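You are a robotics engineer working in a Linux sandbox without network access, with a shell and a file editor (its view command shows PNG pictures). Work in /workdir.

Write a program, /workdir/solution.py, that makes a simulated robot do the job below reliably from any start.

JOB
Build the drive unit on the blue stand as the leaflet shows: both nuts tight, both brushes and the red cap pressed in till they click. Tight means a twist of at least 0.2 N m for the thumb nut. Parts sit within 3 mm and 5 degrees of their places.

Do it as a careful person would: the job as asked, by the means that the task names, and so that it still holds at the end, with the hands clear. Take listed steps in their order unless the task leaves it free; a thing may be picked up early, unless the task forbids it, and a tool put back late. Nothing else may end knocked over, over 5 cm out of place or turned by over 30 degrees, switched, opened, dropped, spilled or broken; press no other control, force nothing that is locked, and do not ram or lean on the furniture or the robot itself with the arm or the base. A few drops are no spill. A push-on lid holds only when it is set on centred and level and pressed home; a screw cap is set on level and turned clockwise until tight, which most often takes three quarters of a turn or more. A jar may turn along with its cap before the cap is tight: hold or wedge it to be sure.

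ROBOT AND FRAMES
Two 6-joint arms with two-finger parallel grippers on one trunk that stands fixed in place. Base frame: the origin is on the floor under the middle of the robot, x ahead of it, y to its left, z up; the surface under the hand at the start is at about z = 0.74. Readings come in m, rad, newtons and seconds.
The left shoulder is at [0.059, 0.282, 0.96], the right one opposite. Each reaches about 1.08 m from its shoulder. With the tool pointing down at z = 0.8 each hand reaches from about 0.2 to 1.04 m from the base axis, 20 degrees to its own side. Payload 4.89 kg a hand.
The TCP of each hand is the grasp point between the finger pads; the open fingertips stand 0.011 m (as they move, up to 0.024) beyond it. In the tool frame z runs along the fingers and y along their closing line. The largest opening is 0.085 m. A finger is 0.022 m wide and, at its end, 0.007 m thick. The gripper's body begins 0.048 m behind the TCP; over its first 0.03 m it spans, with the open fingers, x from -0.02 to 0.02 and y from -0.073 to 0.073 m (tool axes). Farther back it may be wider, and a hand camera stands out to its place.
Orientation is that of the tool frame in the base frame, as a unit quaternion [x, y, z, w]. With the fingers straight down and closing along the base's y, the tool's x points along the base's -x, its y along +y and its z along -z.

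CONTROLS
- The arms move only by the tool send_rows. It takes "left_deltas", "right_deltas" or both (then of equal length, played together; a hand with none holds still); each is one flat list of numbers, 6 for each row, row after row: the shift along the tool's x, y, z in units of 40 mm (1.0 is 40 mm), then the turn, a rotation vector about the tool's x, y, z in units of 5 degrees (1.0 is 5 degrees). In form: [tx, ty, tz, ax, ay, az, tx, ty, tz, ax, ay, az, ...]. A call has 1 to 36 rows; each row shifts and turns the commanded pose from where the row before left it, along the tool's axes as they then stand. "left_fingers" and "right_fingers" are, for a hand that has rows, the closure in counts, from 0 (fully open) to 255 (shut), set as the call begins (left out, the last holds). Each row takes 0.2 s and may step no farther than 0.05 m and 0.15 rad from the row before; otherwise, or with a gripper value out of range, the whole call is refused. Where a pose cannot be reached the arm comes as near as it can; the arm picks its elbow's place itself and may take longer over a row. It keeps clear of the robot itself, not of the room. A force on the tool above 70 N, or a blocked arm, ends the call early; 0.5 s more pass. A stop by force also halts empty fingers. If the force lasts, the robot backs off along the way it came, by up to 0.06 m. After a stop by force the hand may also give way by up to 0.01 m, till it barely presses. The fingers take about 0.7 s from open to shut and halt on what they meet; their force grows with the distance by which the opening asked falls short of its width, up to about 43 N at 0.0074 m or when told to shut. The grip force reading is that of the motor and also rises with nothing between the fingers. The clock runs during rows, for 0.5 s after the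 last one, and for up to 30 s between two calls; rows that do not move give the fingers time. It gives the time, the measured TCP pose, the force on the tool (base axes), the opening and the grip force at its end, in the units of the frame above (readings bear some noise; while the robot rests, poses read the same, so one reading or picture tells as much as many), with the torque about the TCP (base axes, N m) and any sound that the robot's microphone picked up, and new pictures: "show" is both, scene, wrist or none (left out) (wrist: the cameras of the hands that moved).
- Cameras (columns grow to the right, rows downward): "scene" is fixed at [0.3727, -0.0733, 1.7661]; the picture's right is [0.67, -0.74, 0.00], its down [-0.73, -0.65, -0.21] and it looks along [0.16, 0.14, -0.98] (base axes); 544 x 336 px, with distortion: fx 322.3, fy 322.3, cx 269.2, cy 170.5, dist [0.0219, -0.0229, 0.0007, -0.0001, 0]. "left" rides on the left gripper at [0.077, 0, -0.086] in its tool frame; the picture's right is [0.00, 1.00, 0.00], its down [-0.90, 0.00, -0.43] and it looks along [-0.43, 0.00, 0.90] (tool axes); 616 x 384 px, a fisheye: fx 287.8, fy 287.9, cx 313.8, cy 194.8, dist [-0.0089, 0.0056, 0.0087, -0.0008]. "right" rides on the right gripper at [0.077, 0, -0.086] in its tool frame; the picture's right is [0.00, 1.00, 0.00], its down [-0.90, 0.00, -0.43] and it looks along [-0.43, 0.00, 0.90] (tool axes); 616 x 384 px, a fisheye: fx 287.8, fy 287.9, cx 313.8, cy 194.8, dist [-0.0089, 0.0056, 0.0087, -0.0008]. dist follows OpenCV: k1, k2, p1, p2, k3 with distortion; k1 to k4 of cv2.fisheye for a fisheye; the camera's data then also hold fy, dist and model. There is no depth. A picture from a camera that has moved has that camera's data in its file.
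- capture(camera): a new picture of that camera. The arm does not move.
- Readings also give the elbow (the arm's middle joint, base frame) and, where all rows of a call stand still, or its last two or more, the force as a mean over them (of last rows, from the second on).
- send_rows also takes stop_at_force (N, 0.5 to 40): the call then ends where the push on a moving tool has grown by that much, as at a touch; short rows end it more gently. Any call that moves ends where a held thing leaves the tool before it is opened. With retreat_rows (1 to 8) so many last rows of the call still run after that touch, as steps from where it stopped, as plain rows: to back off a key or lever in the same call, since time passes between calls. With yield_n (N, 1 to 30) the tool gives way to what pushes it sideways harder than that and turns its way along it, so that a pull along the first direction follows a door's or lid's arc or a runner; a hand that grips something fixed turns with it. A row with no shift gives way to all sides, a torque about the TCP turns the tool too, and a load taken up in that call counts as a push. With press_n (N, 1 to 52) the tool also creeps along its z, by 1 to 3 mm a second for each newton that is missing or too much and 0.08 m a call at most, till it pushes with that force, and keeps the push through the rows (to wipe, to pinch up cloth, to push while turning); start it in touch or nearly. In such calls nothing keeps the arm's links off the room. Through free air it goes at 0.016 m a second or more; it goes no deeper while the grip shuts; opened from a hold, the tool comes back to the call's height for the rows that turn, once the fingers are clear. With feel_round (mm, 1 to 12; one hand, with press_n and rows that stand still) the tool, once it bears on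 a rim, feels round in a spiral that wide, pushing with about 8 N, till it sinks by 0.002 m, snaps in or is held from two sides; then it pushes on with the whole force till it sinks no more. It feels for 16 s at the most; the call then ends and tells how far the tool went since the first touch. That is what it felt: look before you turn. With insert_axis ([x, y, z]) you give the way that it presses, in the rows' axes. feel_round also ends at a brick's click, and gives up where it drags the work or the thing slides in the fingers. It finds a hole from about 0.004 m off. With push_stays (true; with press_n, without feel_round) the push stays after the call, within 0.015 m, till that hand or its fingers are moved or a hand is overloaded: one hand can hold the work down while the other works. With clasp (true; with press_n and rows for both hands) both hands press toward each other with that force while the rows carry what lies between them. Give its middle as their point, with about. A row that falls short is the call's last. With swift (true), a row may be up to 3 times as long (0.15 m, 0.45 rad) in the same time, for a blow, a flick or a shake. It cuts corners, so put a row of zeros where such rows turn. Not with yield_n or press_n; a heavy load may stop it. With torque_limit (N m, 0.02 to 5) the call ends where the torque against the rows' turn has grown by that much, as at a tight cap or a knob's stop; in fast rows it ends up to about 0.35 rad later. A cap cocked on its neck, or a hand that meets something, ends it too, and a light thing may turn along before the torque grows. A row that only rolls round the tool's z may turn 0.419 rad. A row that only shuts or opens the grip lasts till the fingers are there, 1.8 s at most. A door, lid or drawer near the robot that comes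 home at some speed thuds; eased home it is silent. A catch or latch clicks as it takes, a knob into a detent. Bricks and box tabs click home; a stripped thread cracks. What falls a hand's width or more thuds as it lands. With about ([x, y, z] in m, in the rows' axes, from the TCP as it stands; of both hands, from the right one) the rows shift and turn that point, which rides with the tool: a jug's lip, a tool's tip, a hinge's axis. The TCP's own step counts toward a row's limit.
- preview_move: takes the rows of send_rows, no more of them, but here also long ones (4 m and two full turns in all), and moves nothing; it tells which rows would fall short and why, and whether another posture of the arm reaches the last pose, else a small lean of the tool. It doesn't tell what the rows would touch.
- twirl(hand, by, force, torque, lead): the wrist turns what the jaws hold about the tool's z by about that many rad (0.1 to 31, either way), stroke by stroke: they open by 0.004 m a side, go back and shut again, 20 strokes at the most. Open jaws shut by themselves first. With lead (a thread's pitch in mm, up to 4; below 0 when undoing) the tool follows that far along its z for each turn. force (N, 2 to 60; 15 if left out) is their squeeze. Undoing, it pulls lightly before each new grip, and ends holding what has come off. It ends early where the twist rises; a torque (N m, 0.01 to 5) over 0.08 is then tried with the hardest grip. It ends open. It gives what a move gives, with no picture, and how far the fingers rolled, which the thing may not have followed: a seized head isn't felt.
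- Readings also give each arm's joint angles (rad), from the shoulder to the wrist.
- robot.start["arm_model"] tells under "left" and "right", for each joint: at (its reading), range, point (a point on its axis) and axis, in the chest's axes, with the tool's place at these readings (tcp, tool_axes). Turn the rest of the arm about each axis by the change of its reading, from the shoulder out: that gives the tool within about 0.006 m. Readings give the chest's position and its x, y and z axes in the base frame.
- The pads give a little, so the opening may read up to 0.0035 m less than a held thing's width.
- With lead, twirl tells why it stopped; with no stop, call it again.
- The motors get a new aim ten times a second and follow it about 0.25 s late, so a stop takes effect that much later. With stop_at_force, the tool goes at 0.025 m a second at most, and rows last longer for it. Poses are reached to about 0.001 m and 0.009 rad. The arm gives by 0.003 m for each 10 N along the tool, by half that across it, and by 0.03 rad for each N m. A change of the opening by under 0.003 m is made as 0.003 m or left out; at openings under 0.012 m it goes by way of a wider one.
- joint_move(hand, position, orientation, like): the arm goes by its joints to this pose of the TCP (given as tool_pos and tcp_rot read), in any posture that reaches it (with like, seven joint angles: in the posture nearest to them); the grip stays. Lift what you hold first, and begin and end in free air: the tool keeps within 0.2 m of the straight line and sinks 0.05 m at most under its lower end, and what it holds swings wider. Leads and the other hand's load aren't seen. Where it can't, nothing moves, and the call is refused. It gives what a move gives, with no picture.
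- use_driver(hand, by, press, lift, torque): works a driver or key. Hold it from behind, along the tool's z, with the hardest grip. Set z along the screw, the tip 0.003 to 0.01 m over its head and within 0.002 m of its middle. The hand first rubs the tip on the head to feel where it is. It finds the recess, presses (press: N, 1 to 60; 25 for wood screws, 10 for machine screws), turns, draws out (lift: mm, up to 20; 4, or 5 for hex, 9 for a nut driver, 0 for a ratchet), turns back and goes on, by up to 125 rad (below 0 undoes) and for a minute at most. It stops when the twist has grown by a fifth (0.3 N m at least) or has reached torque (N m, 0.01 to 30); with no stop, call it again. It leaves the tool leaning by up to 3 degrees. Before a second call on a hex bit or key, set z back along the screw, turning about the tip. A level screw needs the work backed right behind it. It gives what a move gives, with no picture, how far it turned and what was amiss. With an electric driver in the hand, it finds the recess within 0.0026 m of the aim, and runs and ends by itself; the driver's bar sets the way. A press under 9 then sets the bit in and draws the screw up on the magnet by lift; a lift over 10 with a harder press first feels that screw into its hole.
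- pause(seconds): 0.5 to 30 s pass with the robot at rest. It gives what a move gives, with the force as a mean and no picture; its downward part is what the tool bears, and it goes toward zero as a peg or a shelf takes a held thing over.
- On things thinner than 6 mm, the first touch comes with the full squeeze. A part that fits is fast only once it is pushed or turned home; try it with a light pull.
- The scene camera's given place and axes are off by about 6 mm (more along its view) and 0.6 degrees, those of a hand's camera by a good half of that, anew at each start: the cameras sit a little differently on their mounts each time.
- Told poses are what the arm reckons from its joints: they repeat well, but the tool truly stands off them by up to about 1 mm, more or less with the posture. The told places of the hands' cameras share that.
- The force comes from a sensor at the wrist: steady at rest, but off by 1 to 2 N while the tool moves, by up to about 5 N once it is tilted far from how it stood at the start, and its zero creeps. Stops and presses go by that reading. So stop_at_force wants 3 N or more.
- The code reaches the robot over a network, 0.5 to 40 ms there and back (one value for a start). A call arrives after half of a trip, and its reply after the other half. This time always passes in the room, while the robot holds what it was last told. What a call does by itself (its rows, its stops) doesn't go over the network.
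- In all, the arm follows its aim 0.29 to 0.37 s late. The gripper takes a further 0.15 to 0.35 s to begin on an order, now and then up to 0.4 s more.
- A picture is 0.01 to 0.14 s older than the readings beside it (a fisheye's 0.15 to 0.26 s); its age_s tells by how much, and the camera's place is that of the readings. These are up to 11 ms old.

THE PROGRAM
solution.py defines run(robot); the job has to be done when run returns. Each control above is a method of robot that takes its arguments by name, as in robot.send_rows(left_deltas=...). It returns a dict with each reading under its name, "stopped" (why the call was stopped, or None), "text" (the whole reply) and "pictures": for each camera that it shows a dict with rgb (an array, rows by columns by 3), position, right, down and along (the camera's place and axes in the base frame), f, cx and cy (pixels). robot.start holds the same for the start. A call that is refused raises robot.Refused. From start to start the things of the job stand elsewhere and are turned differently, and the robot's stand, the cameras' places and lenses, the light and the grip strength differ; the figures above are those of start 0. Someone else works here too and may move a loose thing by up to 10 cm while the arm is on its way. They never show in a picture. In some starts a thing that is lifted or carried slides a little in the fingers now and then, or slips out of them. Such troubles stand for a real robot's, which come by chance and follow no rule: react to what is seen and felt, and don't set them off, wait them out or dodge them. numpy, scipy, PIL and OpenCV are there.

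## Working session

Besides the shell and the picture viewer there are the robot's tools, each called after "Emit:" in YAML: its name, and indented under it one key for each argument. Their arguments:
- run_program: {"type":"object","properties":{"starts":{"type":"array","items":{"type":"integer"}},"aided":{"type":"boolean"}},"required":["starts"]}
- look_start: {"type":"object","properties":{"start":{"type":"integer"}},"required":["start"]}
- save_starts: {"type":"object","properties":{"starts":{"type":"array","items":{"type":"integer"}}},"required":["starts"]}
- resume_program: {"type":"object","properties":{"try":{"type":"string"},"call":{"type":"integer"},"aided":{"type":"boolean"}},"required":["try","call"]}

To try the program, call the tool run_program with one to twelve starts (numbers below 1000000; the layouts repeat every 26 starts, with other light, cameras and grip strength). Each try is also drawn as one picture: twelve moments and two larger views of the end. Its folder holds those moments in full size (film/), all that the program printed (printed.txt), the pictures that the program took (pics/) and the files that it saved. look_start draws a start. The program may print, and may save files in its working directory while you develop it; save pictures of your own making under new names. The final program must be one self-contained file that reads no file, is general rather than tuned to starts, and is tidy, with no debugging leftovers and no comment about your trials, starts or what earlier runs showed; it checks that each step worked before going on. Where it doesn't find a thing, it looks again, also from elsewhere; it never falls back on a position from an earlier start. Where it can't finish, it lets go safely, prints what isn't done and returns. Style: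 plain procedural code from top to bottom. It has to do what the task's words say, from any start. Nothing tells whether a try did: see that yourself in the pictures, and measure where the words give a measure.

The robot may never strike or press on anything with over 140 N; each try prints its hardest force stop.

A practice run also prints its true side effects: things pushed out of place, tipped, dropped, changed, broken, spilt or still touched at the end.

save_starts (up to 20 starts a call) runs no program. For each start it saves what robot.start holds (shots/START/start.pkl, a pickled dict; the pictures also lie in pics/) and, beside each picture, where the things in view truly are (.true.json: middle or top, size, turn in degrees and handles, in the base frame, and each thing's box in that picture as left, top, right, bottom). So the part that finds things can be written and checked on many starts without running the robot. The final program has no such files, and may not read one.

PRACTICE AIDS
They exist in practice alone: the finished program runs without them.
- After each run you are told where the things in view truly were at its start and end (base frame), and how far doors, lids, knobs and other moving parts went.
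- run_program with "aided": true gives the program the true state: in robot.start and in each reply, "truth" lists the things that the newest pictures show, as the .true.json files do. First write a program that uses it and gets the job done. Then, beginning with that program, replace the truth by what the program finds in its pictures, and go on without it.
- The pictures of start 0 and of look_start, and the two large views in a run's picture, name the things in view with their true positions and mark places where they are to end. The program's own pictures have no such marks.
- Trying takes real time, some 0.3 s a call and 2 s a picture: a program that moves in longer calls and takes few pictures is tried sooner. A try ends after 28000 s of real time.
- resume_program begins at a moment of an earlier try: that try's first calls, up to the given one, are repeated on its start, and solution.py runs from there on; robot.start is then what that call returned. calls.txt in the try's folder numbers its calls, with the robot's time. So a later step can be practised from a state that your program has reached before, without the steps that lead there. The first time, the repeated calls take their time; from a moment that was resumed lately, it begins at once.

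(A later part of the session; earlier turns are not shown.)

```bash
cd /workdir; cat src/60_arms.py src/65_clear.py src/70_survey.py
```

```text
# ---------------------------------------------------------------- moving the arms

DOWN = np.diag([-1.0, 1.0, -1.0, 1.0])
ROLL_LIMIT = 168


class Setback(Exception):
    """Something didn't go as planned."""


def take_readings(cell, reply):
    for hand in cell.hands:
        hand.pose = shift(1000 * np.array(reply[hand.name + "_tool_pos"]) + hand.offset)
        hand.pose[:3, :3] = Rotation.from_quat(reply[hand.name + "_tcp_rot"]).as_matrix()
        hand.opening = 1000 * reply[hand.name + "_opening"]
        hand.force = np.array(reply[hand.name + "_ft_force"])
        hand.torque = np.array(reply[hand.name + "_ft_torque"])
    cell.reply = reply


def make_cell(robot):
    cell = Record(robot=robot, hands=[], things=[], stand=None, steps=[], pins=[], set_aside=[], plan=None, upset=False,
                  clutter=np.zeros((0, 3)))
    for name, side in (("left", 1), ("right", -1)):
        base = 1000 * np.add(robot.start["chest position"], robot.start["arm_model"][name]["point"][0])
        cell.hands.append(Record(name=name, side=side, base=base, offset=np.zeros(3), mount=NOMINAL_MOUNT, tint=None,
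                                 held=None, grip=None, view=None))
    take_readings(cell, robot.start)
    for hand, other in zip(cell.hands, cell.hands[::-1]):
        hand.aim, hand.other = hand.pose, other
    return cell


def posture(hand, tool):
    """How the arm stands with its tool at a pose. Its links are pairs of end points."""
    pointing = tool[:3, 2]
    wrist = tool[:3, 3] - 242 * pointing
    out = wrist - hand.base
    swing = np.degrees(np.arctan2(out[1], out[0]) + hand.side * np.arcsin(min(1, 134 / norm(out[:2]))))
    ahead, inward = heading(swing), heading(swing - 90 * hand.side)
    stub = unit(ahead * -pointing[2] + Z * (pointing @ ahead))
    knuckle = wrist - 100 * stub
    span = knuckle - 134 * inward - hand.base
    length = norm(span)
    along = (425 ** 2 - 392 ** 2 + length ** 2) / (2 * length)
    elbow = hand.base + along * unit(span) + np.sqrt(max(0, 425 ** 2 - along ** 2)) * unit(Z * (span @ ahead) - ahead * span[2])
    roll = np.degrees(np.arctan2(stub @ tool[:3, 1], -stub @ tool[:3, 0]))
    return Record(roll=roll, spare=817 - length, askew=abs(pointing @ inward),
                  possible=length < 806 and span @ ahead > 150 and abs(pointing @ inward) < 0.96,
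                  links=np.array([(hand.base + 138 * inward, elbow + 138 * inward), (elbow, hand.base + span),
                                  (knuckle - 147 * inward, knuckle), (knuckle, wrist + 10 * stub),
                                  (wrist - 20 * pointing, wrist + 105 * pointing)]))


def within_reach(hand, tool):
    arm = posture(hand, tool)
    return arm.possible and abs(arm.roll) < ROLL_LIMIT


def tool_pose(place, yaw=0.0, lean=(0, 0, 0)):
    return shift(place) @ turn(lean) @ turn(yaw * Z) @ DOWN


def yaw_and_lean(tool):
    lean = swing_to(-Z, tool[:3, 2])
    upright = turn(-lean) @ tool
    return np.degrees(np.arctan2(-upright[1, 0], -upright[0, 0])), lean


def line(hand, start, goal, step=42.0):
    """Poses on a straight way, turning whichever way round the wrist allows."""
    (first_yaw, first_lean), (last_yaw, last_lean) = yaw_and_lean(start), yaw_and_lean(goal)
    short = (last_yaw - first_yaw + 180) % 360 - 180
    for sweep in (short, short - np.copysign(360, short)):
        turning = norm(last_lean - first_lean) + abs(sweep)
        count = int(max(norm(goal[:3, 3] - start[:3, 3]) / step, turning / 8)) + 1
        poses = [tool_pose(start[:3, 3] + share * (goal[:3, 3] - start[:3, 3]), first_yaw + share * sweep,
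                           first_lean + share * (last_lean - first_lean)) for share in np.linspace(0, 1, count + 1)]
        if np.abs(np.diff([posture(hand, pose).roll for pose in poses])).max() < 180:
            break
    return poses[1:]


def closure(opening):
    return int(np.clip(round((85.2 - opening) / 0.335), 0, 255)) if opening else 255


def rows_between(poses):
    steps = [inverse(a) @ b for a, b in zip(poses, poses[1:])]
    return [float(value) for step in steps for value in (*step[:3, 3] / 40, *turn_of(step) / 5)]


def send(cell, hand, poses, opening=None, **options):
    """Plays a row for each pose. Tells why the robot stopped early, or None."""
    if opening is not None:
        options[hand.name + "_fingers"] = closure(opening)
    for first in range(0, len(poses), 36):
        batch = [hand.aim] + poses[first:first + 36]
        options[hand.name + "_deltas"] = rows_between(batch)
        take_readings(cell, cell.robot.send_rows(**options))
        gave_way = cell.reply["stopped"] or "press_n" in options or "yield_n" in options
        hand.aim = hand.pose if gave_way else batch[-1]
        if "row's line" in (cell.reply["stopped"] or ""):
            way = unit(batch[-1][:3, 3] - batch[0][:3, 3])
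            hand.aim = shift(way * (way @ (hand.pose[:3, 3] - batch[-1][:3, 3]))) @ batch[-1]
        if cell.reply["stopped"]:
            break
    return cell.reply["stopped"]


def move(cell, hand, *goals, opening=None, step=42.0):
    """Goes through free air from goal to goal, and waits till the arm stands still."""
    poses = [hand.aim]
    for goal in goals:
        poses += line(hand, poses[-1], goal, step)
    stopped = send(cell, hand, poses[1:] + 2 * poses[-1:], opening)
    if stopped:
        raise Setback(f"the {hand.name} arm was stopped: {stopped}")
    correct_aim(hand)


def settle(cell, hand, goal, opening=None, back=Z, step=8.0):
    """The arm ignores very small last steps, so an exact pose is reached from a little way off."""
    near = shift(2.4 * back) @ turn(1.3 * Z, goal[:3, 3]) @ goal
    move(cell, hand, near, goal, opening=opening, step=step)


def set_fingers(cell, hand, opening):
    return send(cell, hand, [hand.aim], opening)


def look(cell, hand):
    picture = cell.robot.capture(camera=hand.name)["pictures"][hand.name]
    return make_view(picture, hand)


def viewpoint(target, distance, yaw, lean=(0, 0, 0), off_axis=12):
    """The tool's pose that shows a target in the part of the picture that the fingers leave free."""
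    sight = np.array([-np.sin(np.radians(off_axis)), 0, np.cos(np.radians(off_axis))])
    return tool_pose(target, yaw, lean) @ shift(-NOMINAL_MOUNT[:3, 3] - distance * sight)


def correct_aim(hand):
    """Rows are steps from the last aim, so small errors add up unless the aim is drawn toward the readings."""
    drift = hand.pose[:3, 3] - hand.aim[:3, 3]
    hand.aim = shift(drift * np.clip(1 - 0.7 / max(norm(drift), 0.1), 0.1, 1)) @ hand.aim


# ---------------------------------------------------------------- keeping clear of things

LINK_RADII = np.array([62, 52, 43, 43, 41])


def obstacles(cell, *but):
    """Points on everything that stands on the bench."""
    return np.vstack([cell.clutter] + [skin_of(thing) for thing in cell.things if thing.state != "held" and thing not in but])


def hand_points(opening, spacing=16):
    return np.vstack([list(itertools.product(*[np.linspace(a, b, 2 + int((b - a) / spacing)) for a, b in zip(low, high)]))
                      for low, high in zip(*hand_boxes(opening))])


@functools.cache
def swept_hand(narrow, wide):
    """Points on the outside of the hand as it goes from one opening to another; its body is given some air."""
    blocks = []
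    for low, high in zip(*(pick(a, b) for pick, a, b in zip((np.minimum, np.maximum), hand_boxes(narrow), hand_boxes(wide)))):
        spacing = 4 if high[2] > 0 else 7
        high = high + (0, 0, 0 if high[2] > 0 else 3)
        points = np.array(list(itertools.product(*[np.linspace(a, b, 2 + int((b - a) / spacing)) for a, b in zip(low, high)])))
        blocks.append(points[np.any(np.isclose(points, high), 1) | np.any(np.isclose(points, low)[:, :2], 1)])
    return np.vstack(blocks)


def hand_room(tool, opening, points, most=10.0):
    """How near the hand comes to any of the points, up to a distance that is ample."""
    local = (points - tool[:3, 3]) @ tool[:3, :3]
    room = most
    for low, high in zip(*hand_boxes(opening)):
        near = local[(local[:, 2] < high[2] + room) & (local[:, 0] > low[0] - room) & (local[:, 0] < high[0] + room)]
        if len(near):
            room = min(room, norm(np.maximum(np.maximum(low - near, near - high), 0)).min())
    return room


def link_distances(links, points):
    starts, ways = links[:, None, 0], links[:, None, 1] - links[:, None, 0]
    along = np.clip(np.sum((points - starts) * ways, -1) / np.sum(ways ** 2, -1), 0, 1)
    return norm(points - starts - along[..., None] * ways) - LINK_RADII[:, None]


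def arm_room(hand, tool, points):
    links = posture(hand, tool).links
    points = points[points[:, 2] > links[..., 2].min() - 70][::5]
    return link_distances(links, points).min(initial=links[..., 2].min() - 60 - BENCH)


def height_map(points, margin):
    heights = np.full((300, 400), BENCH, np.float32)
    np.maximum.at(heights, map_cells(points), points[:, 2])
    return cv2.dilate(heights, cv2.getStructuringElement(cv2.MORPH_ELLIPSE, (margin // 2 + 1,) * 2))


def map_cells(points):
    return tuple(np.clip(((points[:, :2] + (0, 800)) / 4).astype(int), 0, (299, 399)).T)


def safe_heights(cell, hand, tools, floor=BENCH, margin=16):
    """For each pose, the lowest height of the TCP at which the hand and its load clear everything."""
    ground = np.maximum(height_map(obstacles(cell), margin), floor)
    if hand.held:
        body = np.vstack([hand_points(hand.opening), apply(hand.grip, SHAPES[hand.held.kind].skin[:600])])
    else:
        body = np.vstack([hand_points(85), hand_points(20)])
    heights = []
    for tool in tools:
        wrist = [np.linspace(a, b, 8) + way for a, b in posture(hand, tool).links[2:]
                 for way in (-36 * Z, *(28 * heading(90 * k) - 24 * Z for k in range(4)))]
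        points = np.vstack([apply(tool, body), *wrist])
        heights.append(tool[2, 3] + np.max(ground[map_cells(points)] - points[:, 2]) + 0.75 * margin)
    return np.array(heights)


def at_least(tool, height):
    return shift(max(0, height - tool[2, 3]) * Z) @ tool


def above(cell, hand, tool):
    return at_least(tool, safe_heights(cell, hand, [tool])[0])


def drawn_in(hand, tool, spare=8):
    while posture(hand, tool).spare < spare:
        tool = shift(3 * unit((hand.base - tool[:3, 3]) * (1, 1, 0))) @ tool
    return tool


def cross_over(cell, hand, goal, opening=None, floor=BENCH):
    """Goes straight up, across no higher than needed, and straight down to the goal."""
    way = [hand.aim] + line(hand, hand.aim, goal, 12)
    for _ in range(2):
        heights = ndimage.maximum_filter1d(safe_heights(cell, hand, way, floor), 7)
        heights = np.minimum(np.maximum.accumulate(heights), np.maximum.accumulate(heights[::-1])[::-1])
        way = [drawn_in(hand, at_least(tool, height)) for tool, height in zip(way, heights)]
    move(cell, hand, *way[:-1:3], way[-1], goal, opening=opening)


def rise(cell, hand, least=0):
    move(cell, hand, drawn_in(hand, above(cell, hand, shift(least * Z) @ hand.aim)), step=25)


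def park(cell, hand):
    place = tool_pose(hand.base + (330, 110 * hand.side, 70))
    if norm(hand.aim[:3, 3] - place[:3, 3]) > 10:
        cross_over(cell, hand, place, floor=BENCH + 180)


def travel(cell, hand, goal, opening=None):
    park(cell, hand.other)
    far = norm(goal[:2, 3] - hand.aim[:2, 3]) > 130
    from_afar = abs(hand.aim[1, 3]) > 500 and hand.aim[2, 3] > BENCH + 250
    cross_over(cell, hand, goal, opening, BENCH + (180 if from_afar else 40 if far else 0))


# ---------------------------------------------------------------- getting to know the bench

def look_from(cell, hand, tool, opening=85):
    """A picture from that pose, or from as much higher and nearer as it takes."""
    for _ in range(2):
        tool = above(cell, hand, drawn_in(hand, tool, 14))
    travel(cell, hand, tool, opening)
    return look(cell, hand)


def blue_patch(views):
    """The middle of the blue patch in front of the robot that is most like the stand's plate."""
    places = np.mgrid[350:900:4, -300:350:4, BENCH + 15:BENCH + 16][..., 0].transpose(1, 2, 0)
    blue, seen = np.zeros((2, *places.shape[:2]))
    for view in views:
        pixels = project(view, places)
        weights = look_up(view.free, pixels) / norm(places - view.pose[:3, 3]) ** 2
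        blue += weights * look_up(colour_layers(view), pixels, BLUE) / 255
        seen += weights
    blue = ndimage.gaussian_filter(blue / np.maximum(seen, 1e-12), 9)
    return places[np.unravel_index(blue.argmax(), blue.shape)] if blue.max() > 0.5 else None


def calibrate(cell, hand, place):
    """Learns the camera's true mount and colour cast from views round the stand, and gives the stand's pose."""
    views = [look_from(cell, hand, viewpoint(place, 285, yaw, lean)) for yaw, lean in (
        (0, (0, 0, 0)), (0, (24, 0, 0)), (0, (0, -24, 0)), (0, (-24, 0, 0)), (90, (0, -8, 0)), (-90, (0, -8, 0)))]
    hand.tint = bench_tint(views)
    for view in views:
        view.tint = hand.tint
    place = blue_patch(views)
    if place is None:
        raise Setback("the blue stand is not where it seemed to be")
    stand = max((fit("stand", shift((place[0] + ahead, place[1], BENCH)) @ turn(yaw * Z), views[:1], (), (14, 10, 7, 4, 2), FLAT)
                 for yaw in range(0, 180, 15) for ahead in (-8, 0)), key=lambda pose: edge_match("stand", pose, views[:1]))
    hand.mount, stand = fit_mount(views, hand.mount, stand)
    if edge_match("stand", stand, views) < 0.5:
        raise Setback("the blue stand could not be made out")
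    return stand


def find_stand(cell):
    cell.clutter = np.mgrid[300:960:12, -450:600:12, BENCH + 130:BENCH + 131].reshape(3, -1).T
    views = []
    for hand in cell.hands:
        views.append(make_view(cell.robot.start["pictures"][hand.name], hand))
        views[-1].tint = hand.tint = bench_tint(views[-1:])
    for ahead, aside in ((560, 0), (720, 0), (420, 0), (600, 200), (600, -200)):
        views.append(look_from(cell, cell.hands[1], tool_pose((ahead, aside, BENCH + 290))))
        place = blue_patch(views)
        if place is not None:
            stands = [calibrate(cell, hand, place) for hand in cell.hands[::-1]]
            cell.stand = Record(kind="stand", pose=stands[0].copy(), state="fixed")
            cell.stand.pose[:3, 3] = (stands[0][:3, 3] + stands[1][:3, 3]) / 2
            cell.things.append(cell.stand)
            for hand, stand in zip(cell.hands[::-1], stands):
                hand.offset = cell.stand.pose[:3, 3] - stand[:3, 3]
                hand.aim = shift(hand.offset) @ hand.aim
            return
    raise Setback("the blue stand was not found")


def nearer_hand(cell, place):
    return min(cell.hands, key=lambda hand: norm(hand.base[:2] - place[:2]))


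def survey_views(cell):
    views = []
    for column, aside in enumerate((400, 265, 130, -5, -140, -275)):
        for ahead in (-240, -125, -10, 105)[::-1 if column % 2 else 1]:
            hand = cell.hands[0 if aside > 0 else 1]
            views.append(look_from(cell, hand, viewpoint(cell.stand.pose[:3, 3] + (ahead, aside, 0), 285, 0, off_axis=0)))
    return views


def grown(mask, millimetres):
    return ndimage.distance_transform_edt(~mask) * CELL <= millimetres if mask.any() else mask


def note_clutter(cell, volume, bench, behind):
    """Keeps points for what is no part of the kit: leaflets, pegs and whatever else covers the bench."""
    known = np.any([footprint(volume, thing) for thing in cell.things], 0)
    covered = bench & (volume.cells[GREEN, 0] < 60) & (volume.cells[AIR, 0] < 200) & (behind == 0) & ~grown(known, 10)
    covered = ndimage.binary_opening(covered, iterations=2)[::2, ::2]
    places, behind = volume.places[::2, ::2], behind[::2, ::2]
    blocks = [np.column_stack([places[covered], np.full(covered.sum(), BENCH + height)]) for height in (15, 30, 45)]
    feet = places[(behind > 0) & (behind <= 2 * CELL)]
    blocks += [np.column_stack([feet + (0.66 * height - 2, 0), np.full(len(feet), BENCH + height)]) for height in range(0, 260, 5)]
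    for board in cell.things:
        if board.kind == "board":
            rows = (-28, 32) if board.pose[1, 3] > cell.stand.pose[1, 3] else (32,)
            blocks += [apply(board.pose, np.column_stack([circle(5, x, y, 6), np.full(6, height)]))
                       for x in rows for y in (-81, -27, 27, 81) for height in (14, 19)]
    cell.clutter = np.vstack(blocks)


def missing(cell, kinds):
    kinds = list(kinds)
    for thing in cell.things:
        if thing.kind in kinds:
            kinds.remove(thing.kind)
    return kinds


def survey(cell, fallen=False):
    """Looks over the whole bench for all that is not yet known."""
    views = survey_views(cell)
    middle = cell.stand.pose[:3, 3]
    volume = colour_volume(views, middle - (290, 400, 0), middle + (310, 560, 0))
    green = ndimage.binary_opening(volume.cells[GREEN, 0] > 180, iterations=3)
    bench = np.outer(green.mean(1) > 0.05, green.mean(0) > 0.1)
    behind = backdrop(volume, cell.stand)
    allowed = bench & ~grown(behind > 0, 12)
    cell.things += find_things(volume, views, missing(cell, ("board", *FIXTURES)), cell.things, allowed)
    own_wood = np.any([footprint(volume, thing) for thing in cell.things], 0)
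    other_wood = ndimage.binary_opening(bench & (volume.cells[WOOD, 2] > 128) & ~grown(own_wood, 25), iterations=3)
    patches = ndimage.label(grown(~grown(other_wood, 30), 30) == 0)[0]
    allowed &= (patches == 0) | (np.bincount(patches.ravel())[patches] * CELL ** 2 < 10000)
    cell.things += find_things(volume, views, missing(cell, KIT), cell.things, allowed, fallen)
    cell.things += find_things(volume, views, missing(cell, ("board", *FIXTURES)), cell.things, allowed)
    note_clutter(cell, volume, bench, behind)
    cell.area = Record(places=volume.places, allowed=allowed)
    return views
```

```bash
cd /workdir; cat src/75_grasp.py src/78_seats.py src/80_pick.py
```

```text
# ---------------------------------------------------------------- choosing a grip

def band(width, low, high, least=3.0, spins=(0,), aside=0.0, droop=0):
    """A stretch along a part where the pads may hold it: its width, its ends, how much of it they must cover.

    A heavy part that is held far from its middle droops in the grip by about the given angle.
    """
    return Record(width=width, low=low, high=high, least=least, spins=spins, aside=aside, droop=droop)


ACROSS = (90, 77, 103, 62, 118)
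BANDS = {"shield": [band(5.7, 92, 126, 18, (0, 180), ROD)], "field": [band(56, 8, 38, 10, ACROSS)],
         "armature": [band(23.6, 108, 128.5, 13, droop=30), band(10, 129, 160, 18, droop=50), band(39.3, 76, 94, 17)],
         "bracket": [band(56.5, 18, 25.2, 6, ACROSS)], "bearing": [band(30, 0, 9)],
         "short sleeve": [band(12.7, 0, 27, 7)], "long sleeve": [band(12.9, 0, 35, 7)], "washer": [band(18, 0, 2.4, 2.3)],
         "nut": [band(25, 6, 14.5)], "brush": [band(13.7, 18.6, 35.4, 7)], "collar": [band(17.8, 0, 14.8, 5)],
         "fan": [band(56, 0, 12, 7)], "pulley": [band(40, 0, 18)], "cap": [band(17, 0, 11.1)]}
FLANGED = ("shield", "field", "bracket")
LARGE = FLANGED + ("armature",)
EITHER_WAY_UP = ("short sleeve", "long sleeve", "bearing", "field", "washer", "collar", "pulley")
GAP = 10
MOST_LEAN = 61
MARGIN_COSTS = {1: 6.0, 2: 3.0, 3: 1.5, 5: 0.5, 9: 0.0}


@functools.cache
def grips(kind):
    """Poses of a part in the tool's frame in which the pads can hold it, the best first."""
    options = []
    for zone, pitch, depth in itertools.product(BANDS[kind], range(-165, 181, 15), (-3, -1, 1, 3, 5.5, 8, 11, 14)):
        tip, length = tip_reach(zone.width), zone.high - zone.low
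        levels = np.linspace(zone.low - 1, zone.high + 2, int(np.clip(length + 2, 4, 10 if length < 20 else 7)))
        levels += 1.4 * (depth - 3) * np.cos(np.radians(pitch))
        for spin, level in itertools.product(zone.spins, levels if pitch % 180 or depth == 3 else ()):
            pads = (tip - depth) * Z
            pose = shift(pads) @ turn((180 - pitch) * Y) @ turn(spin * Z) @ shift((0, -zone.aside, -level))
            points = apply(pose, np.linspace((0, zone.aside, zone.low), (0, zone.aside, zone.high), 40))
            contact = length * np.mean((np.abs(points[:, 0]) < 10) & (points[:, 2] < tip - 0.7) & (points[:, 2] > tip - 34))
            if contact >= zone.least:
                cost = min(length, 20) / contact + abs(spin - zone.spins[0]) % 180 / 30 + zone.droop / 15 + (pitch != 0) / 2
                options.append(Record(pose=pose, pitch=pitch, width=zone.width, droop=zone.droop, pads=pads, cost=cost))
    return sorted(options, key=lambda grip: grip.cost + abs(grip.pitch) / 30)


def alike(kind, pose, turned_over=False):
    """The poses in which a part looks the same as in the given one."""
    if kind not in FLANGED + ("fan",):
        pose = frame(pose[:3, 3], pose[:3, 2], np.cross(Z, pose[:3, 2]) if abs(pose[2, 2]) < 0.995 else None)
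    step = 180 if kind in FLANGED else 45 if kind == "brush" else 30 if kind == "fan" else 10
    poses = [pose @ turn(spin * Z) for spin in range(0, 360, step)]
    if turned_over and kind in EITHER_WAY_UP:
        poses += [pose @ turn(180 * Y, SHAPES[kind].middle) for pose in poses]
    return poses


def relief(points, middle):
    """Height maps of the surroundings of a place, grown sideways by each of the margins."""
    corner = middle[:2] - 300
    points = points[np.all(np.abs(points[:, :2] - middle[:2]) < 299, 1)]
    heights = np.full((600, 600), BENCH, np.float32)
    np.maximum.at(heights, tuple(np.round(points[:, :2] - corner).astype(int).T), points[:, 2])
    maps = [cv2.dilate(heights, cv2.getStructuringElement(cv2.MORPH_ELLIPSE, (2 * margin + 1,) * 2)) for margin in MARGIN_COSTS]
    return Record(corner=corner, points=points, maps=np.stack(maps, -1).reshape(-1, len(maps)))


def lifts_needed(ground, body, tool):
    """For each margin, how far the hand must stay above a pose to clear the ground."""
    points = apply(tool, body)
    cells = np.clip(points[:, :2] - ground.corner + 0.5, 0, 599).astype(int)
    return np.maximum(0, np.max(ground.maps.take(600 * cells[:, 0] + cells[:, 1], 0).T.copy() - points[:, 2], 1) + 1.2)


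def strain(hand, tool):
    arm = posture(hand, tool)
    return max(0, 40 - arm.spare) / 25 + max(0, abs(arm.roll) - 130) / 40 + 8 * max(0, arm.askew - 0.8)


def best_station(hands, tools, ground, body, most_lean, most_lift, now=None):
    """For each hand, the best of several poses for the tool at one place."""
    options, best = [], {}
    for tool in tools:
        lean = angle_between(tool[:3, 2], -Z)
        if lean <= most_lean:
            turning = 0.15 * (1 + tool[0, 0]) if now is None else min(2, angle_between(tool[:3, 1], now[:3, 1]) / 8)
            lifts = lifts_needed(ground, body, tool)
            costs = np.where(lifts <= most_lift, list(MARGIN_COSTS.values()) + lifts / 15, np.inf)
            if costs.min() < np.inf:
                options.append(Record(tool=tool, lift=lifts[costs.argmin()],
                                      cost=costs.min() + lean / 30 + 4 * abs(tool[2, 1]) + turning))
    for hand, option in itertools.product(hands, sorted(options, key=lambda option: option.cost)):
        tool = shift(option.lift * Z) @ option.tool
        to_beat = best[hand].cost if hand in best else np.inf
        if (option.cost < to_beat and option.cost + strain(hand, tool) < to_beat and within_reach(hand, tool)
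                and within_reach(hand, shift(50 * Z) @ tool) and arm_room(hand, tool, ground.points) > 4):
            best[hand] = Record(tool=option.tool, lift=option.lift, cost=option.cost + strain(hand, tool))
    return best


def least_lean(poses, grip):
    return np.degrees(np.arccos(min(1, np.max(-np.array(poses)[:, 2, :3] @ grip[2, :3]))))


def plan_move(cell, thing, seat):
    """The hand, the grip and the poses that best bring a thing to a seat, or None."""
    others, targets = obstacles(cell, thing), seat.poses
    here, there = relief(others, middle_of(thing)), relief(others, targets[0][:3, 3])
    sources, best = alike(thing.kind, thing.pose, True), None
    for grip in grips(thing.kind):
        droop = np.sign(grip.pitch) * min(grip.droop * norm(thing.pose[:2, 2]), max(0, abs(grip.pitch) - 25))
        carried = turn(droop * Y, grip.pads) @ grip.pose
        leans = least_lean(sources, grip.pose), least_lean(targets, carried)
        if (leans[0] > MOST_LEAN or leans[1] > seat.lean or best and grip.cost + sum(leans) / 30 + 0.3 >= best.cost
                or hand_room(np.eye(4), grip.width + 3, apply(grip.pose, SHAPES[thing.kind].skin)) < 1.2):
            continue
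        body = swept_hand(grip.width, grip.width + GAP)
        picks = best_station(cell.hands, sources @ inverse(grip.pose), here, body, MOST_LEAN, 0.3)
        places = best_station(picks, targets @ inverse(carried), there, body, seat.lean, seat.drop) if picks else {}
        for hand, place in places.items():
            cost = grip.cost + picks[hand].cost + place.cost + 0.3 * (hand is not nearer_hand(cell, middle_of(thing)))
            if best is None or cost < best.cost:
                best = Record(thing=thing, seat=seat, hand=hand, grip=grip, pick=picks[hand].tool, target=place.tool @ carried,
                              drop=place.lift, cost=cost, costs=(grip.cost, picks[hand].cost, place.cost))
    return best


def plan_setting(cell, plan):
    """Chooses the part's turn in its seat anew, as the hand now holds it. Tells whether there is any."""
    hand, seat = plan.hand, plan.seat
    ground, body = relief(obstacles(cell), seat.poses[0][:3, 3]), swept_hand(plan.grip.width, plan.grip.width + GAP)
    place = best_station([hand], seat.poses @ inverse(hand.grip), ground, body, seat.lean + 10, seat.drop + 1.5, hand.aim).get(hand)
    if place:
        plan.target, plan.drop = place.tool @ hand.grip, min(place.lift, seat.drop)
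    return place is not None


# ---------------------------------------------------------------- where the parts belong

THREAD, PITCH = 6.3, 1.0
PUSH_FITS = ("brush", "cap")


def make_seat(kind, poses, entry, drop=0, lean=80, pin=None):
    """A part goes in against its seat's z axis, or straight down onto the bench.

    Its entry is how far before the seat it meets what it goes onto, its drop how far it may be left to slide by itself.
    """
    return Record(kind=kind, poses=np.array(poses), out=poses[0][:3, 2] if entry else Z, entry=entry, drop=drop, lean=lean,
                  pin=pin, part=None, tries=0)


def leaflet_steps(cell):
    """The leaflet's steps, each a list of seats. Levels count from the top of the stand."""
    base = cell.stand.pose @ shift(40 * Z)
    rods = [Record(kind="rod's end", owner="shield", pose=base @ shift((0, ROD * side, 126)), play=1) for side in BOTH]
    shaft = Record(kind="shaft's end", owner="armature", pose=base @ shift(169.7 * Z), play=4)
    cell.pins = rods + [shaft]
    for pin in cell.pins:
        pin.off = np.zeros(3)

    def in_the_middle(kind, level, entry, drop=0, pin=None):
        return make_seat(kind, alike(kind, base @ shift(level * Z)), entry - level, drop, pin=pin)

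    def on_the_shaft(kind, level, drop=0):
        return in_the_middle(kind, level, 169.7, drop, shaft)

    def on_the_rods(kind, level, drop=0):
        return [make_seat(kind, alike(kind, pin.pose @ shift((level - 126) * Z)), 126 - level, drop, pin=pin) for pin in rods]

    brushes = [base @ shift((10.4 * side, 0, 91.1)) @ turn(90 * side * Y) for side in BOTH]
    return [[in_the_middle("shield", 0, 6)],
            [in_the_middle("bearing", 8, 14, 4), *on_the_rods("short sleeve", 8, 40)],
            [in_the_middle("field", 27, 118)],
            [in_the_middle("armature", -34.3, 17), *on_the_rods("long sleeve", 65)],
            [in_the_middle("bracket", 82, 151.7, pin=shaft)],
            [on_the_shaft("bearing", 107, 5), *on_the_rods("washer", 107, 6)],
            on_the_rods("nut", 110 + THREAD),
            [make_seat("brush", [pose, pose @ turn(180 * Z)], 18.6) for pose in brushes],
            [on_the_shaft("collar", 116, 12)],
            [on_the_shaft("fan", 131)],
            [on_the_shaft("pulley", 143)],
            [on_the_shaft("cap", 161)]]


def bench_seat(cell, thing, tilt):
    """A free place on the bench for a thing, tilted so: near where it is, and with room all round."""
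    shape, area = SHAPES[thing.kind], cell.area
    taken = height_map(obstacles(cell, thing), 4)[map_cells(area.places.reshape(-1, 2))].reshape(area.allowed.shape) > BENCH
    room = CELL * ndimage.distance_transform_edt(ndimage.binary_erosion(area.allowed, iterations=12) & ~taken)
    cells = np.argwhere(room[::5, ::5] > 20) * 5
    places = area.places[tuple(cells.T)]
    ways = [turn(spin * Z) @ turn(tilt * X) @ shift(-shape.middle) for spin in range(0, 360, 15)]
    rooms = []
    for way in ways:
        under = np.round(apply(way, shape.skin[:250])[:, :2] / CELL).astype(int)
        rooms.append(room.take(np.add.outer(cells @ (room.shape[1], 1), under @ (room.shape[1], 1)), mode="clip").min(1))
    far = np.maximum(0, norm(places - nearer_hand(cell, middle_of(thing)).base[:2]) - 680)
    near_the_stand = np.maximum(0, 170 - norm(places - cell.stand.pose[:2, 3]))
    most = np.max(rooms, 0)
    best = np.argmin(1200 / np.clip(most, 1, 45) + 0.06 * norm(places - middle_of(thing)[:2]) + 0.2 * (far + near_the_stand))
    poses = [shift((*places[best], BENCH - apply(way, shape.corners)[:, 2].min())) @ way @ turn(spin * Z)
             for way, left in zip(ways, rooms) if left[best] >= 0.6 * most[best] for spin in ((90, 270) if tilt else (0,))]
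    return make_seat(thing.kind, poses, 0, 3, MOST_LEAN)


def lying_on(cell, thing):
    """The loose parts that the thing would strike on its way up."""
    points, covering = skin_of(thing), []
    for other in neighbours(cell, thing):
        if other.state == "loose":
            over = skin_of(other)
            pairs = cKDTree(points[:, :2]).sparse_distance_matrix(cKDTree(over[:, :2]), 0.8, output_type="ndarray")
            if len(pairs) > 8 and np.mean(over[pairs["j"], 2] - points[pairs["i"], 2]) > 2:
                covering.append(other)
    return covering


def plan_aside(cell, thing):
    for tilt in resting_tilts(thing.kind):
        plan = plan_move(cell, thing, bench_seat(cell, thing, tilt))
        if plan:
            return plan
    return None


def next_move(cell, thing, seat):
    """What brings a thing nearer to its seat: the move there itself, or one that makes it possible."""
    in_the_way = thing
    for _ in range(3):
        in_the_way = (lying_on(cell, in_the_way) + [in_the_way])[0]
    plan = plan_aside(cell, in_the_way) if in_the_way is not thing else None
    plan = plan or plan_move(cell, thing, seat) or plan_aside(cell, thing)
    near = cKDTree(skin_of(thing))
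    for other in sorted(neighbours(cell, thing, 60), key=lambda other: near.query(skin_of(other)[:200])[0].min()):
        if not plan and other.state == "loose" and other.kind in KIT and other not in cell.set_aside:
            plan = plan_aside(cell, other)
    if not plan:
        raise Setback(f"there is no way to take hold of the {thing.kind}")
    return plan


def resting_tilts(kind):
    """How a part may be set down, the best first: the right way up, or at least nearer to that."""
    return (90,) if kind in ("armature", "brush") else (0, 75, 90) if kind == "nut" else (0, 90)


def hemmed_in(cell, thing):
    """Whether the unit will have grown too high beside a part for the hand to get at it."""
    if thing.state != "loose" or thing.kind not in KIT or norm((middle_of(thing) - cell.stand.pose[:3, 3])[:2]) > 115:
        return False
    seats = sum(cell.steps, [])
    number = [seat.kind for seat in seats].index(thing.kind)
    unit_by_then = [Record(kind=seat.kind, pose=seat.poses[0], state="fixed") for seat in seats[:number]]
    later = Record(**{**vars(cell), "things": unit_by_then + [cell.stand, thing]})
    plan = plan_move(later, thing, seats[number])
    return number > 0 and (plan is None or plan.costs[1] > 3.5)


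# ---------------------------------------------------------------- picking up

def straight(start, goal, step):
    count = int(norm(goal[:3, 3] - start[:3, 3]) / step + norm(turn_of(inverse(start) @ goal)) / 4) + 1
    return [between(start, goal, share) for share in np.linspace(0, 1, count + 1)[1:]]


def feel_to(cell, hand, goal, step, force):
    """Goes straight to a goal unless it touches something on the way. Tells whether it did."""
    return send(cell, hand, straight(hand.aim, goal, step) + [goal], stop_at_force=force)


def neighbours(cell, thing, distance=120):
    return [other for other in things_near(cell.things, middle_of(thing), distance)
            if other is not thing and other.state != "held" and other.kind != "board"]


def search_round(cell, kind, place):
    """Looks for a part round the place where it was last known to be."""
    middle = np.r_[place[:2], BENCH]
    hand = nearer_hand(cell, middle)
    views = [look_from(cell, hand, viewpoint(middle + (ahead, aside, 0), 270, 0, off_axis=0))
             for ahead, aside in ((-100, -70), (30, -70), (30, 70), (-100, 70))]
    low = np.maximum(0, (middle[:2] - 250 - cell.area.places[0, 0]) // CELL).astype(int)
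    window = np.s_[low[0]:low[0] + 250, low[1]:low[1] + 250]
    places = cell.area.places[window]
    volume = colour_volume(views, places[0, 0], places[-1, -1] + CELL / 2)
    allowed = cell.area.allowed[window] & (norm(places - middle[:2]) < 150)
    found = [thing for thing in find_things(volume, views, [kind], cell.things, allowed, True) if thing.score > 0.58]
    note("search", kind, [(middle_of(t).round(), round(t.score, 2), round(angle_between(t.pose[:3, 2], Z))) for t in found])
    cell.things += found


def look_closely(cell, plan):
    """Looks at the thing from above and from just before the grasp. Tells whether the plan still holds."""
    hand, thing = plan.hand, plan.thing
    known = [other for other in cell.things if other is not thing]
    over = viewpoint(middle_of(thing), 180, yaw_and_lean(plan.pick)[0])
    views = [look_from(cell, hand, over @ shift(70 * side * Y), plan.grip.width + GAP) for side in BOTH]
    seen = examine(thing.kind, [thing.pose], views, known)
    if seen.score < 0.8 and SHAPES[thing.kind].radius < 17:
        ways = [way for ways in resting_ways([0, 90, 180], step=30) for way in ways]
        seen = examine(thing.kind, [seen.pose] + [shift(middle_of(seen)) @ way @ shift(-SHAPES[thing.kind].middle) for way in ways],
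                       views, known)
    if seen.score > 0.45 and near_alike(seen, thing):
        travel(cell, hand, plan.pick @ shift(-28 * Z))
        views.append(look(cell, hand))
        seen = examine(thing.kind, [seen.pose], views, known)
    last = likeness(thing.kind, seen.pose, views[-1:], neighbours(cell, thing))
    note("closely", middle_of(seen) - middle_of(thing), seen.score, last, keep=(thing.kind, views[-1], seen.pose))
    if seen.score < 0.5 or last < 0.4:
        cell.things.remove(thing)
        search_round(cell, thing.kind, middle_of(thing))
        return False
    holds = near_alike(seen, thing) and len(views) > 2
    plan.pick = seen.pose @ inverse(thing.pose) @ plan.pick
    thing.pose, thing.score = seen.pose, seen.score
    return holds


def near_alike(seen, thing):
    """Turns what was seen to the most like of its equal poses, and tells whether it then agrees with the thing."""
    seen.pose = max(alike(seen.kind, seen.pose, True), key=lambda pose: np.sum(pose[:3, :3] * thing.pose[:3, :3]))
    if seen.kind not in FLANGED:
        seen.pose = frame(seen.pose[:3, 3], seen.pose[:3, 2], (seen if seen.kind == "fan" else thing).pose[:3, 1])
    return norm(middle_of(seen) - middle_of(thing)) < 2.5 and norm(turn_of(seen.pose @ inverse(thing.pose))) < 5


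def centred(grip, pads):
    """A grip as it is once the pads have closed on the part and squared it."""
    axis = grip[:3, 2]
    return shift(-pads[1] * Y) @ turn(swing_to(axis, axis * (1, 0, 1)), pads) @ grip


def pick_up(cell, plan):
    hand, thing, grip, cell.plan = plan.hand, plan.thing, plan.grip, plan
    settle(cell, hand, plan.pick @ shift(-22 * Z), back=-plan.pick[:3, 2])
    if feel_to(cell, hand, plan.pick, 5, 6) and norm(hand.pose[:3, 3] - plan.pick[:3, 3]) > 2:
        raise Setback(f"the fingers met something on their way to the {thing.kind}")
    set_fingers(cell, hand, 0)
    note("grasp", hand=hand)
    if abs(hand.opening - grip.width) > 2.5:
        set_fingers(cell, hand, max(hand.opening, grip.width) + GAP)
        raise Setback(f"the fingers missed the {thing.kind}")
    miss = inverse(hand.pose) @ plan.pick
    hand.held, hand.grip, thing.state = thing, centred(miss @ grip.pose, apply(miss, grip.pads)), "held"
    move(cell, hand, drawn_in(hand, shift((130 if grip.droop else 25) * Z) @ hand.aim), step=10)
    if grip.droop:
        check_grip(cell, plan, np.sign(grip.pitch) * np.arange(0, 80, 5))


def seen_grip(cell, plan, views, swings, height_known):
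    """How the held part sits in the tool's frame, and how far it has moved there.

    The camera can't tell a slide down from a shift aside. A slide is taken as the likelier, unless a touch rules it out.
    """
    kind, grip, tool = plan.thing.kind, plan.hand.grip, views[0].tool
    shape, pads = SHAPES[kind], apply(tool, plan.grip.pads)
    views = [Record(**{**vars(view), "pose": views[0].pose}) for view in views]
    others, axes = neighbours_of_hand(cell, plan.hand), frame(pads, Z, tool[:3, 1])[:3, :3]
    slack = (2, 0.4, 0.05) if height_known else (0.15, 0.4, 0.6) if kind not in LARGE else (0.6, 0.4, 1)
    slides = [3 * axes[:, 0], -3 * axes[:, 0]] if height_known else [3 * Z, -3 * Z, -6 * Z, -10 * Z]
    turns = [swing * Y for swing in swings]
    turns += [(0, swing, spin) for swing in (-2, 2) for spin in (-10, -5, 5, 10) if kind in FLANGED]
    starts = [turn(tool[:3, :3] @ way, pads) for way in turns] + [shift(slide) for slide in slides]
    poses = [fit(kind, start @ tool @ grip, views, others, (6, 4, 3, 2, 1.5), (*slack, 0.7, 5, 3), axes, apply(start, pads))
             for start in starts]
    if not height_known:
        poses.append(fit(kind, tool @ grip, views, others, (3, 2, 1.5), (0.2, 0.4, 0.02, 0.1, 0.1, 0.3), axes, pads))
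    moves = [norm(apply(pose, shape.corners) - apply(tool @ grip, shape.corners)).max() for pose in poses]
    scores = [likeness(kind, pose, views, others) - 0.05 * np.clip(moved - 1, 0, 1) for pose, moved in zip(poses, moves)]
    scores[-1] += 0.02
    best = np.argmax(scores)
    note("inhand", apply(inverse(tool) @ poses[best], shape.middle) - apply(grip, shape.middle), turn_of(inverse(tool) @ poses[best] @ inverse(grip)), best - len(poses), scores[best], scores[-1], keep=(kind, views[0], poses[best]))
    return inverse(tool) @ poses[best], moves[best]


def check_grip(cell, plan, swings=(0, -5, 5, -11, 11, -18, 18), in_the_open=True, height_known=False):
    """Looks how the part sits in the hand; if it seems to have moved, again before another background."""
    hand, here = plan.hand, plan.hand.aim
    hand.view = look(cell, hand)
    grip, moved = seen_grip(cell, plan, [hand.view], swings, height_known)
    if moved > 2 and in_the_open:
        cross_over(cell, hand, above(cell, hand, drawn_in(hand, shift((-30, 65 * hand.side, 10)) @ here)))
        grip, moved = seen_grip(cell, plan, [hand.view, look(cell, hand)], swings, height_known)
        cross_over(cell, hand, shift(moved * Z) @ here)
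    hand.grip, plan.thing.pose = grip, hand.view.tool @ grip
    sight_pins(cell, hand.view)
    return moved


def neighbours_of_hand(cell, hand):
    return [thing for thing in things_near(cell.things, hand.pose[:3, 3], 120) if thing.state == "fixed"]


def sight_pins(cell, view):
    """Notes how far the ends of the rods and of the shaft stand off their places, where a picture shows them."""
    for pin in cell.pins:
        others = [thing for thing in cell.things if thing.state != "loose" and thing.kind != pin.owner]
        rim = apply(pin.pose, np.column_stack([circle(12, corners=8), np.zeros(8)])) + pin.off
        if (any(thing.kind == pin.owner and thing.state == "fixed" for thing in cell.things) and in_sight(view, rim, others).all()
                and angle_between(view.pose[:3, 3] - pin.pose[:3, 3], Z) < 50 and norm(view.pose[:3, 3] - pin.pose[:3, 3]) < 230):
            starts = [pin.off, np.zeros(3)] + [0.7 * pin.play * heading(way) for way in range(0, 360, 60)]
            poses = [fit(pin.kind, shift(start) @ pin.pose, [view], others, (3, 2, 1.5), (1, 1, 0.01, 0.01, 0.01, 0.01)) for start in starts]
            scores = [edge_match(pin.kind, pose, [view], others) for pose in poses]
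            off = poses[np.argmax(scores)][:3, 3] - pin.pose[:3, 3]
            note("pin", pin.kind, off[:2], max(scores), keep=(pin.kind, view, poses[np.argmax(scores)]))
            if max(scores) > 0.5 and norm(off) < pin.play + 1:
                pin.off = off
```

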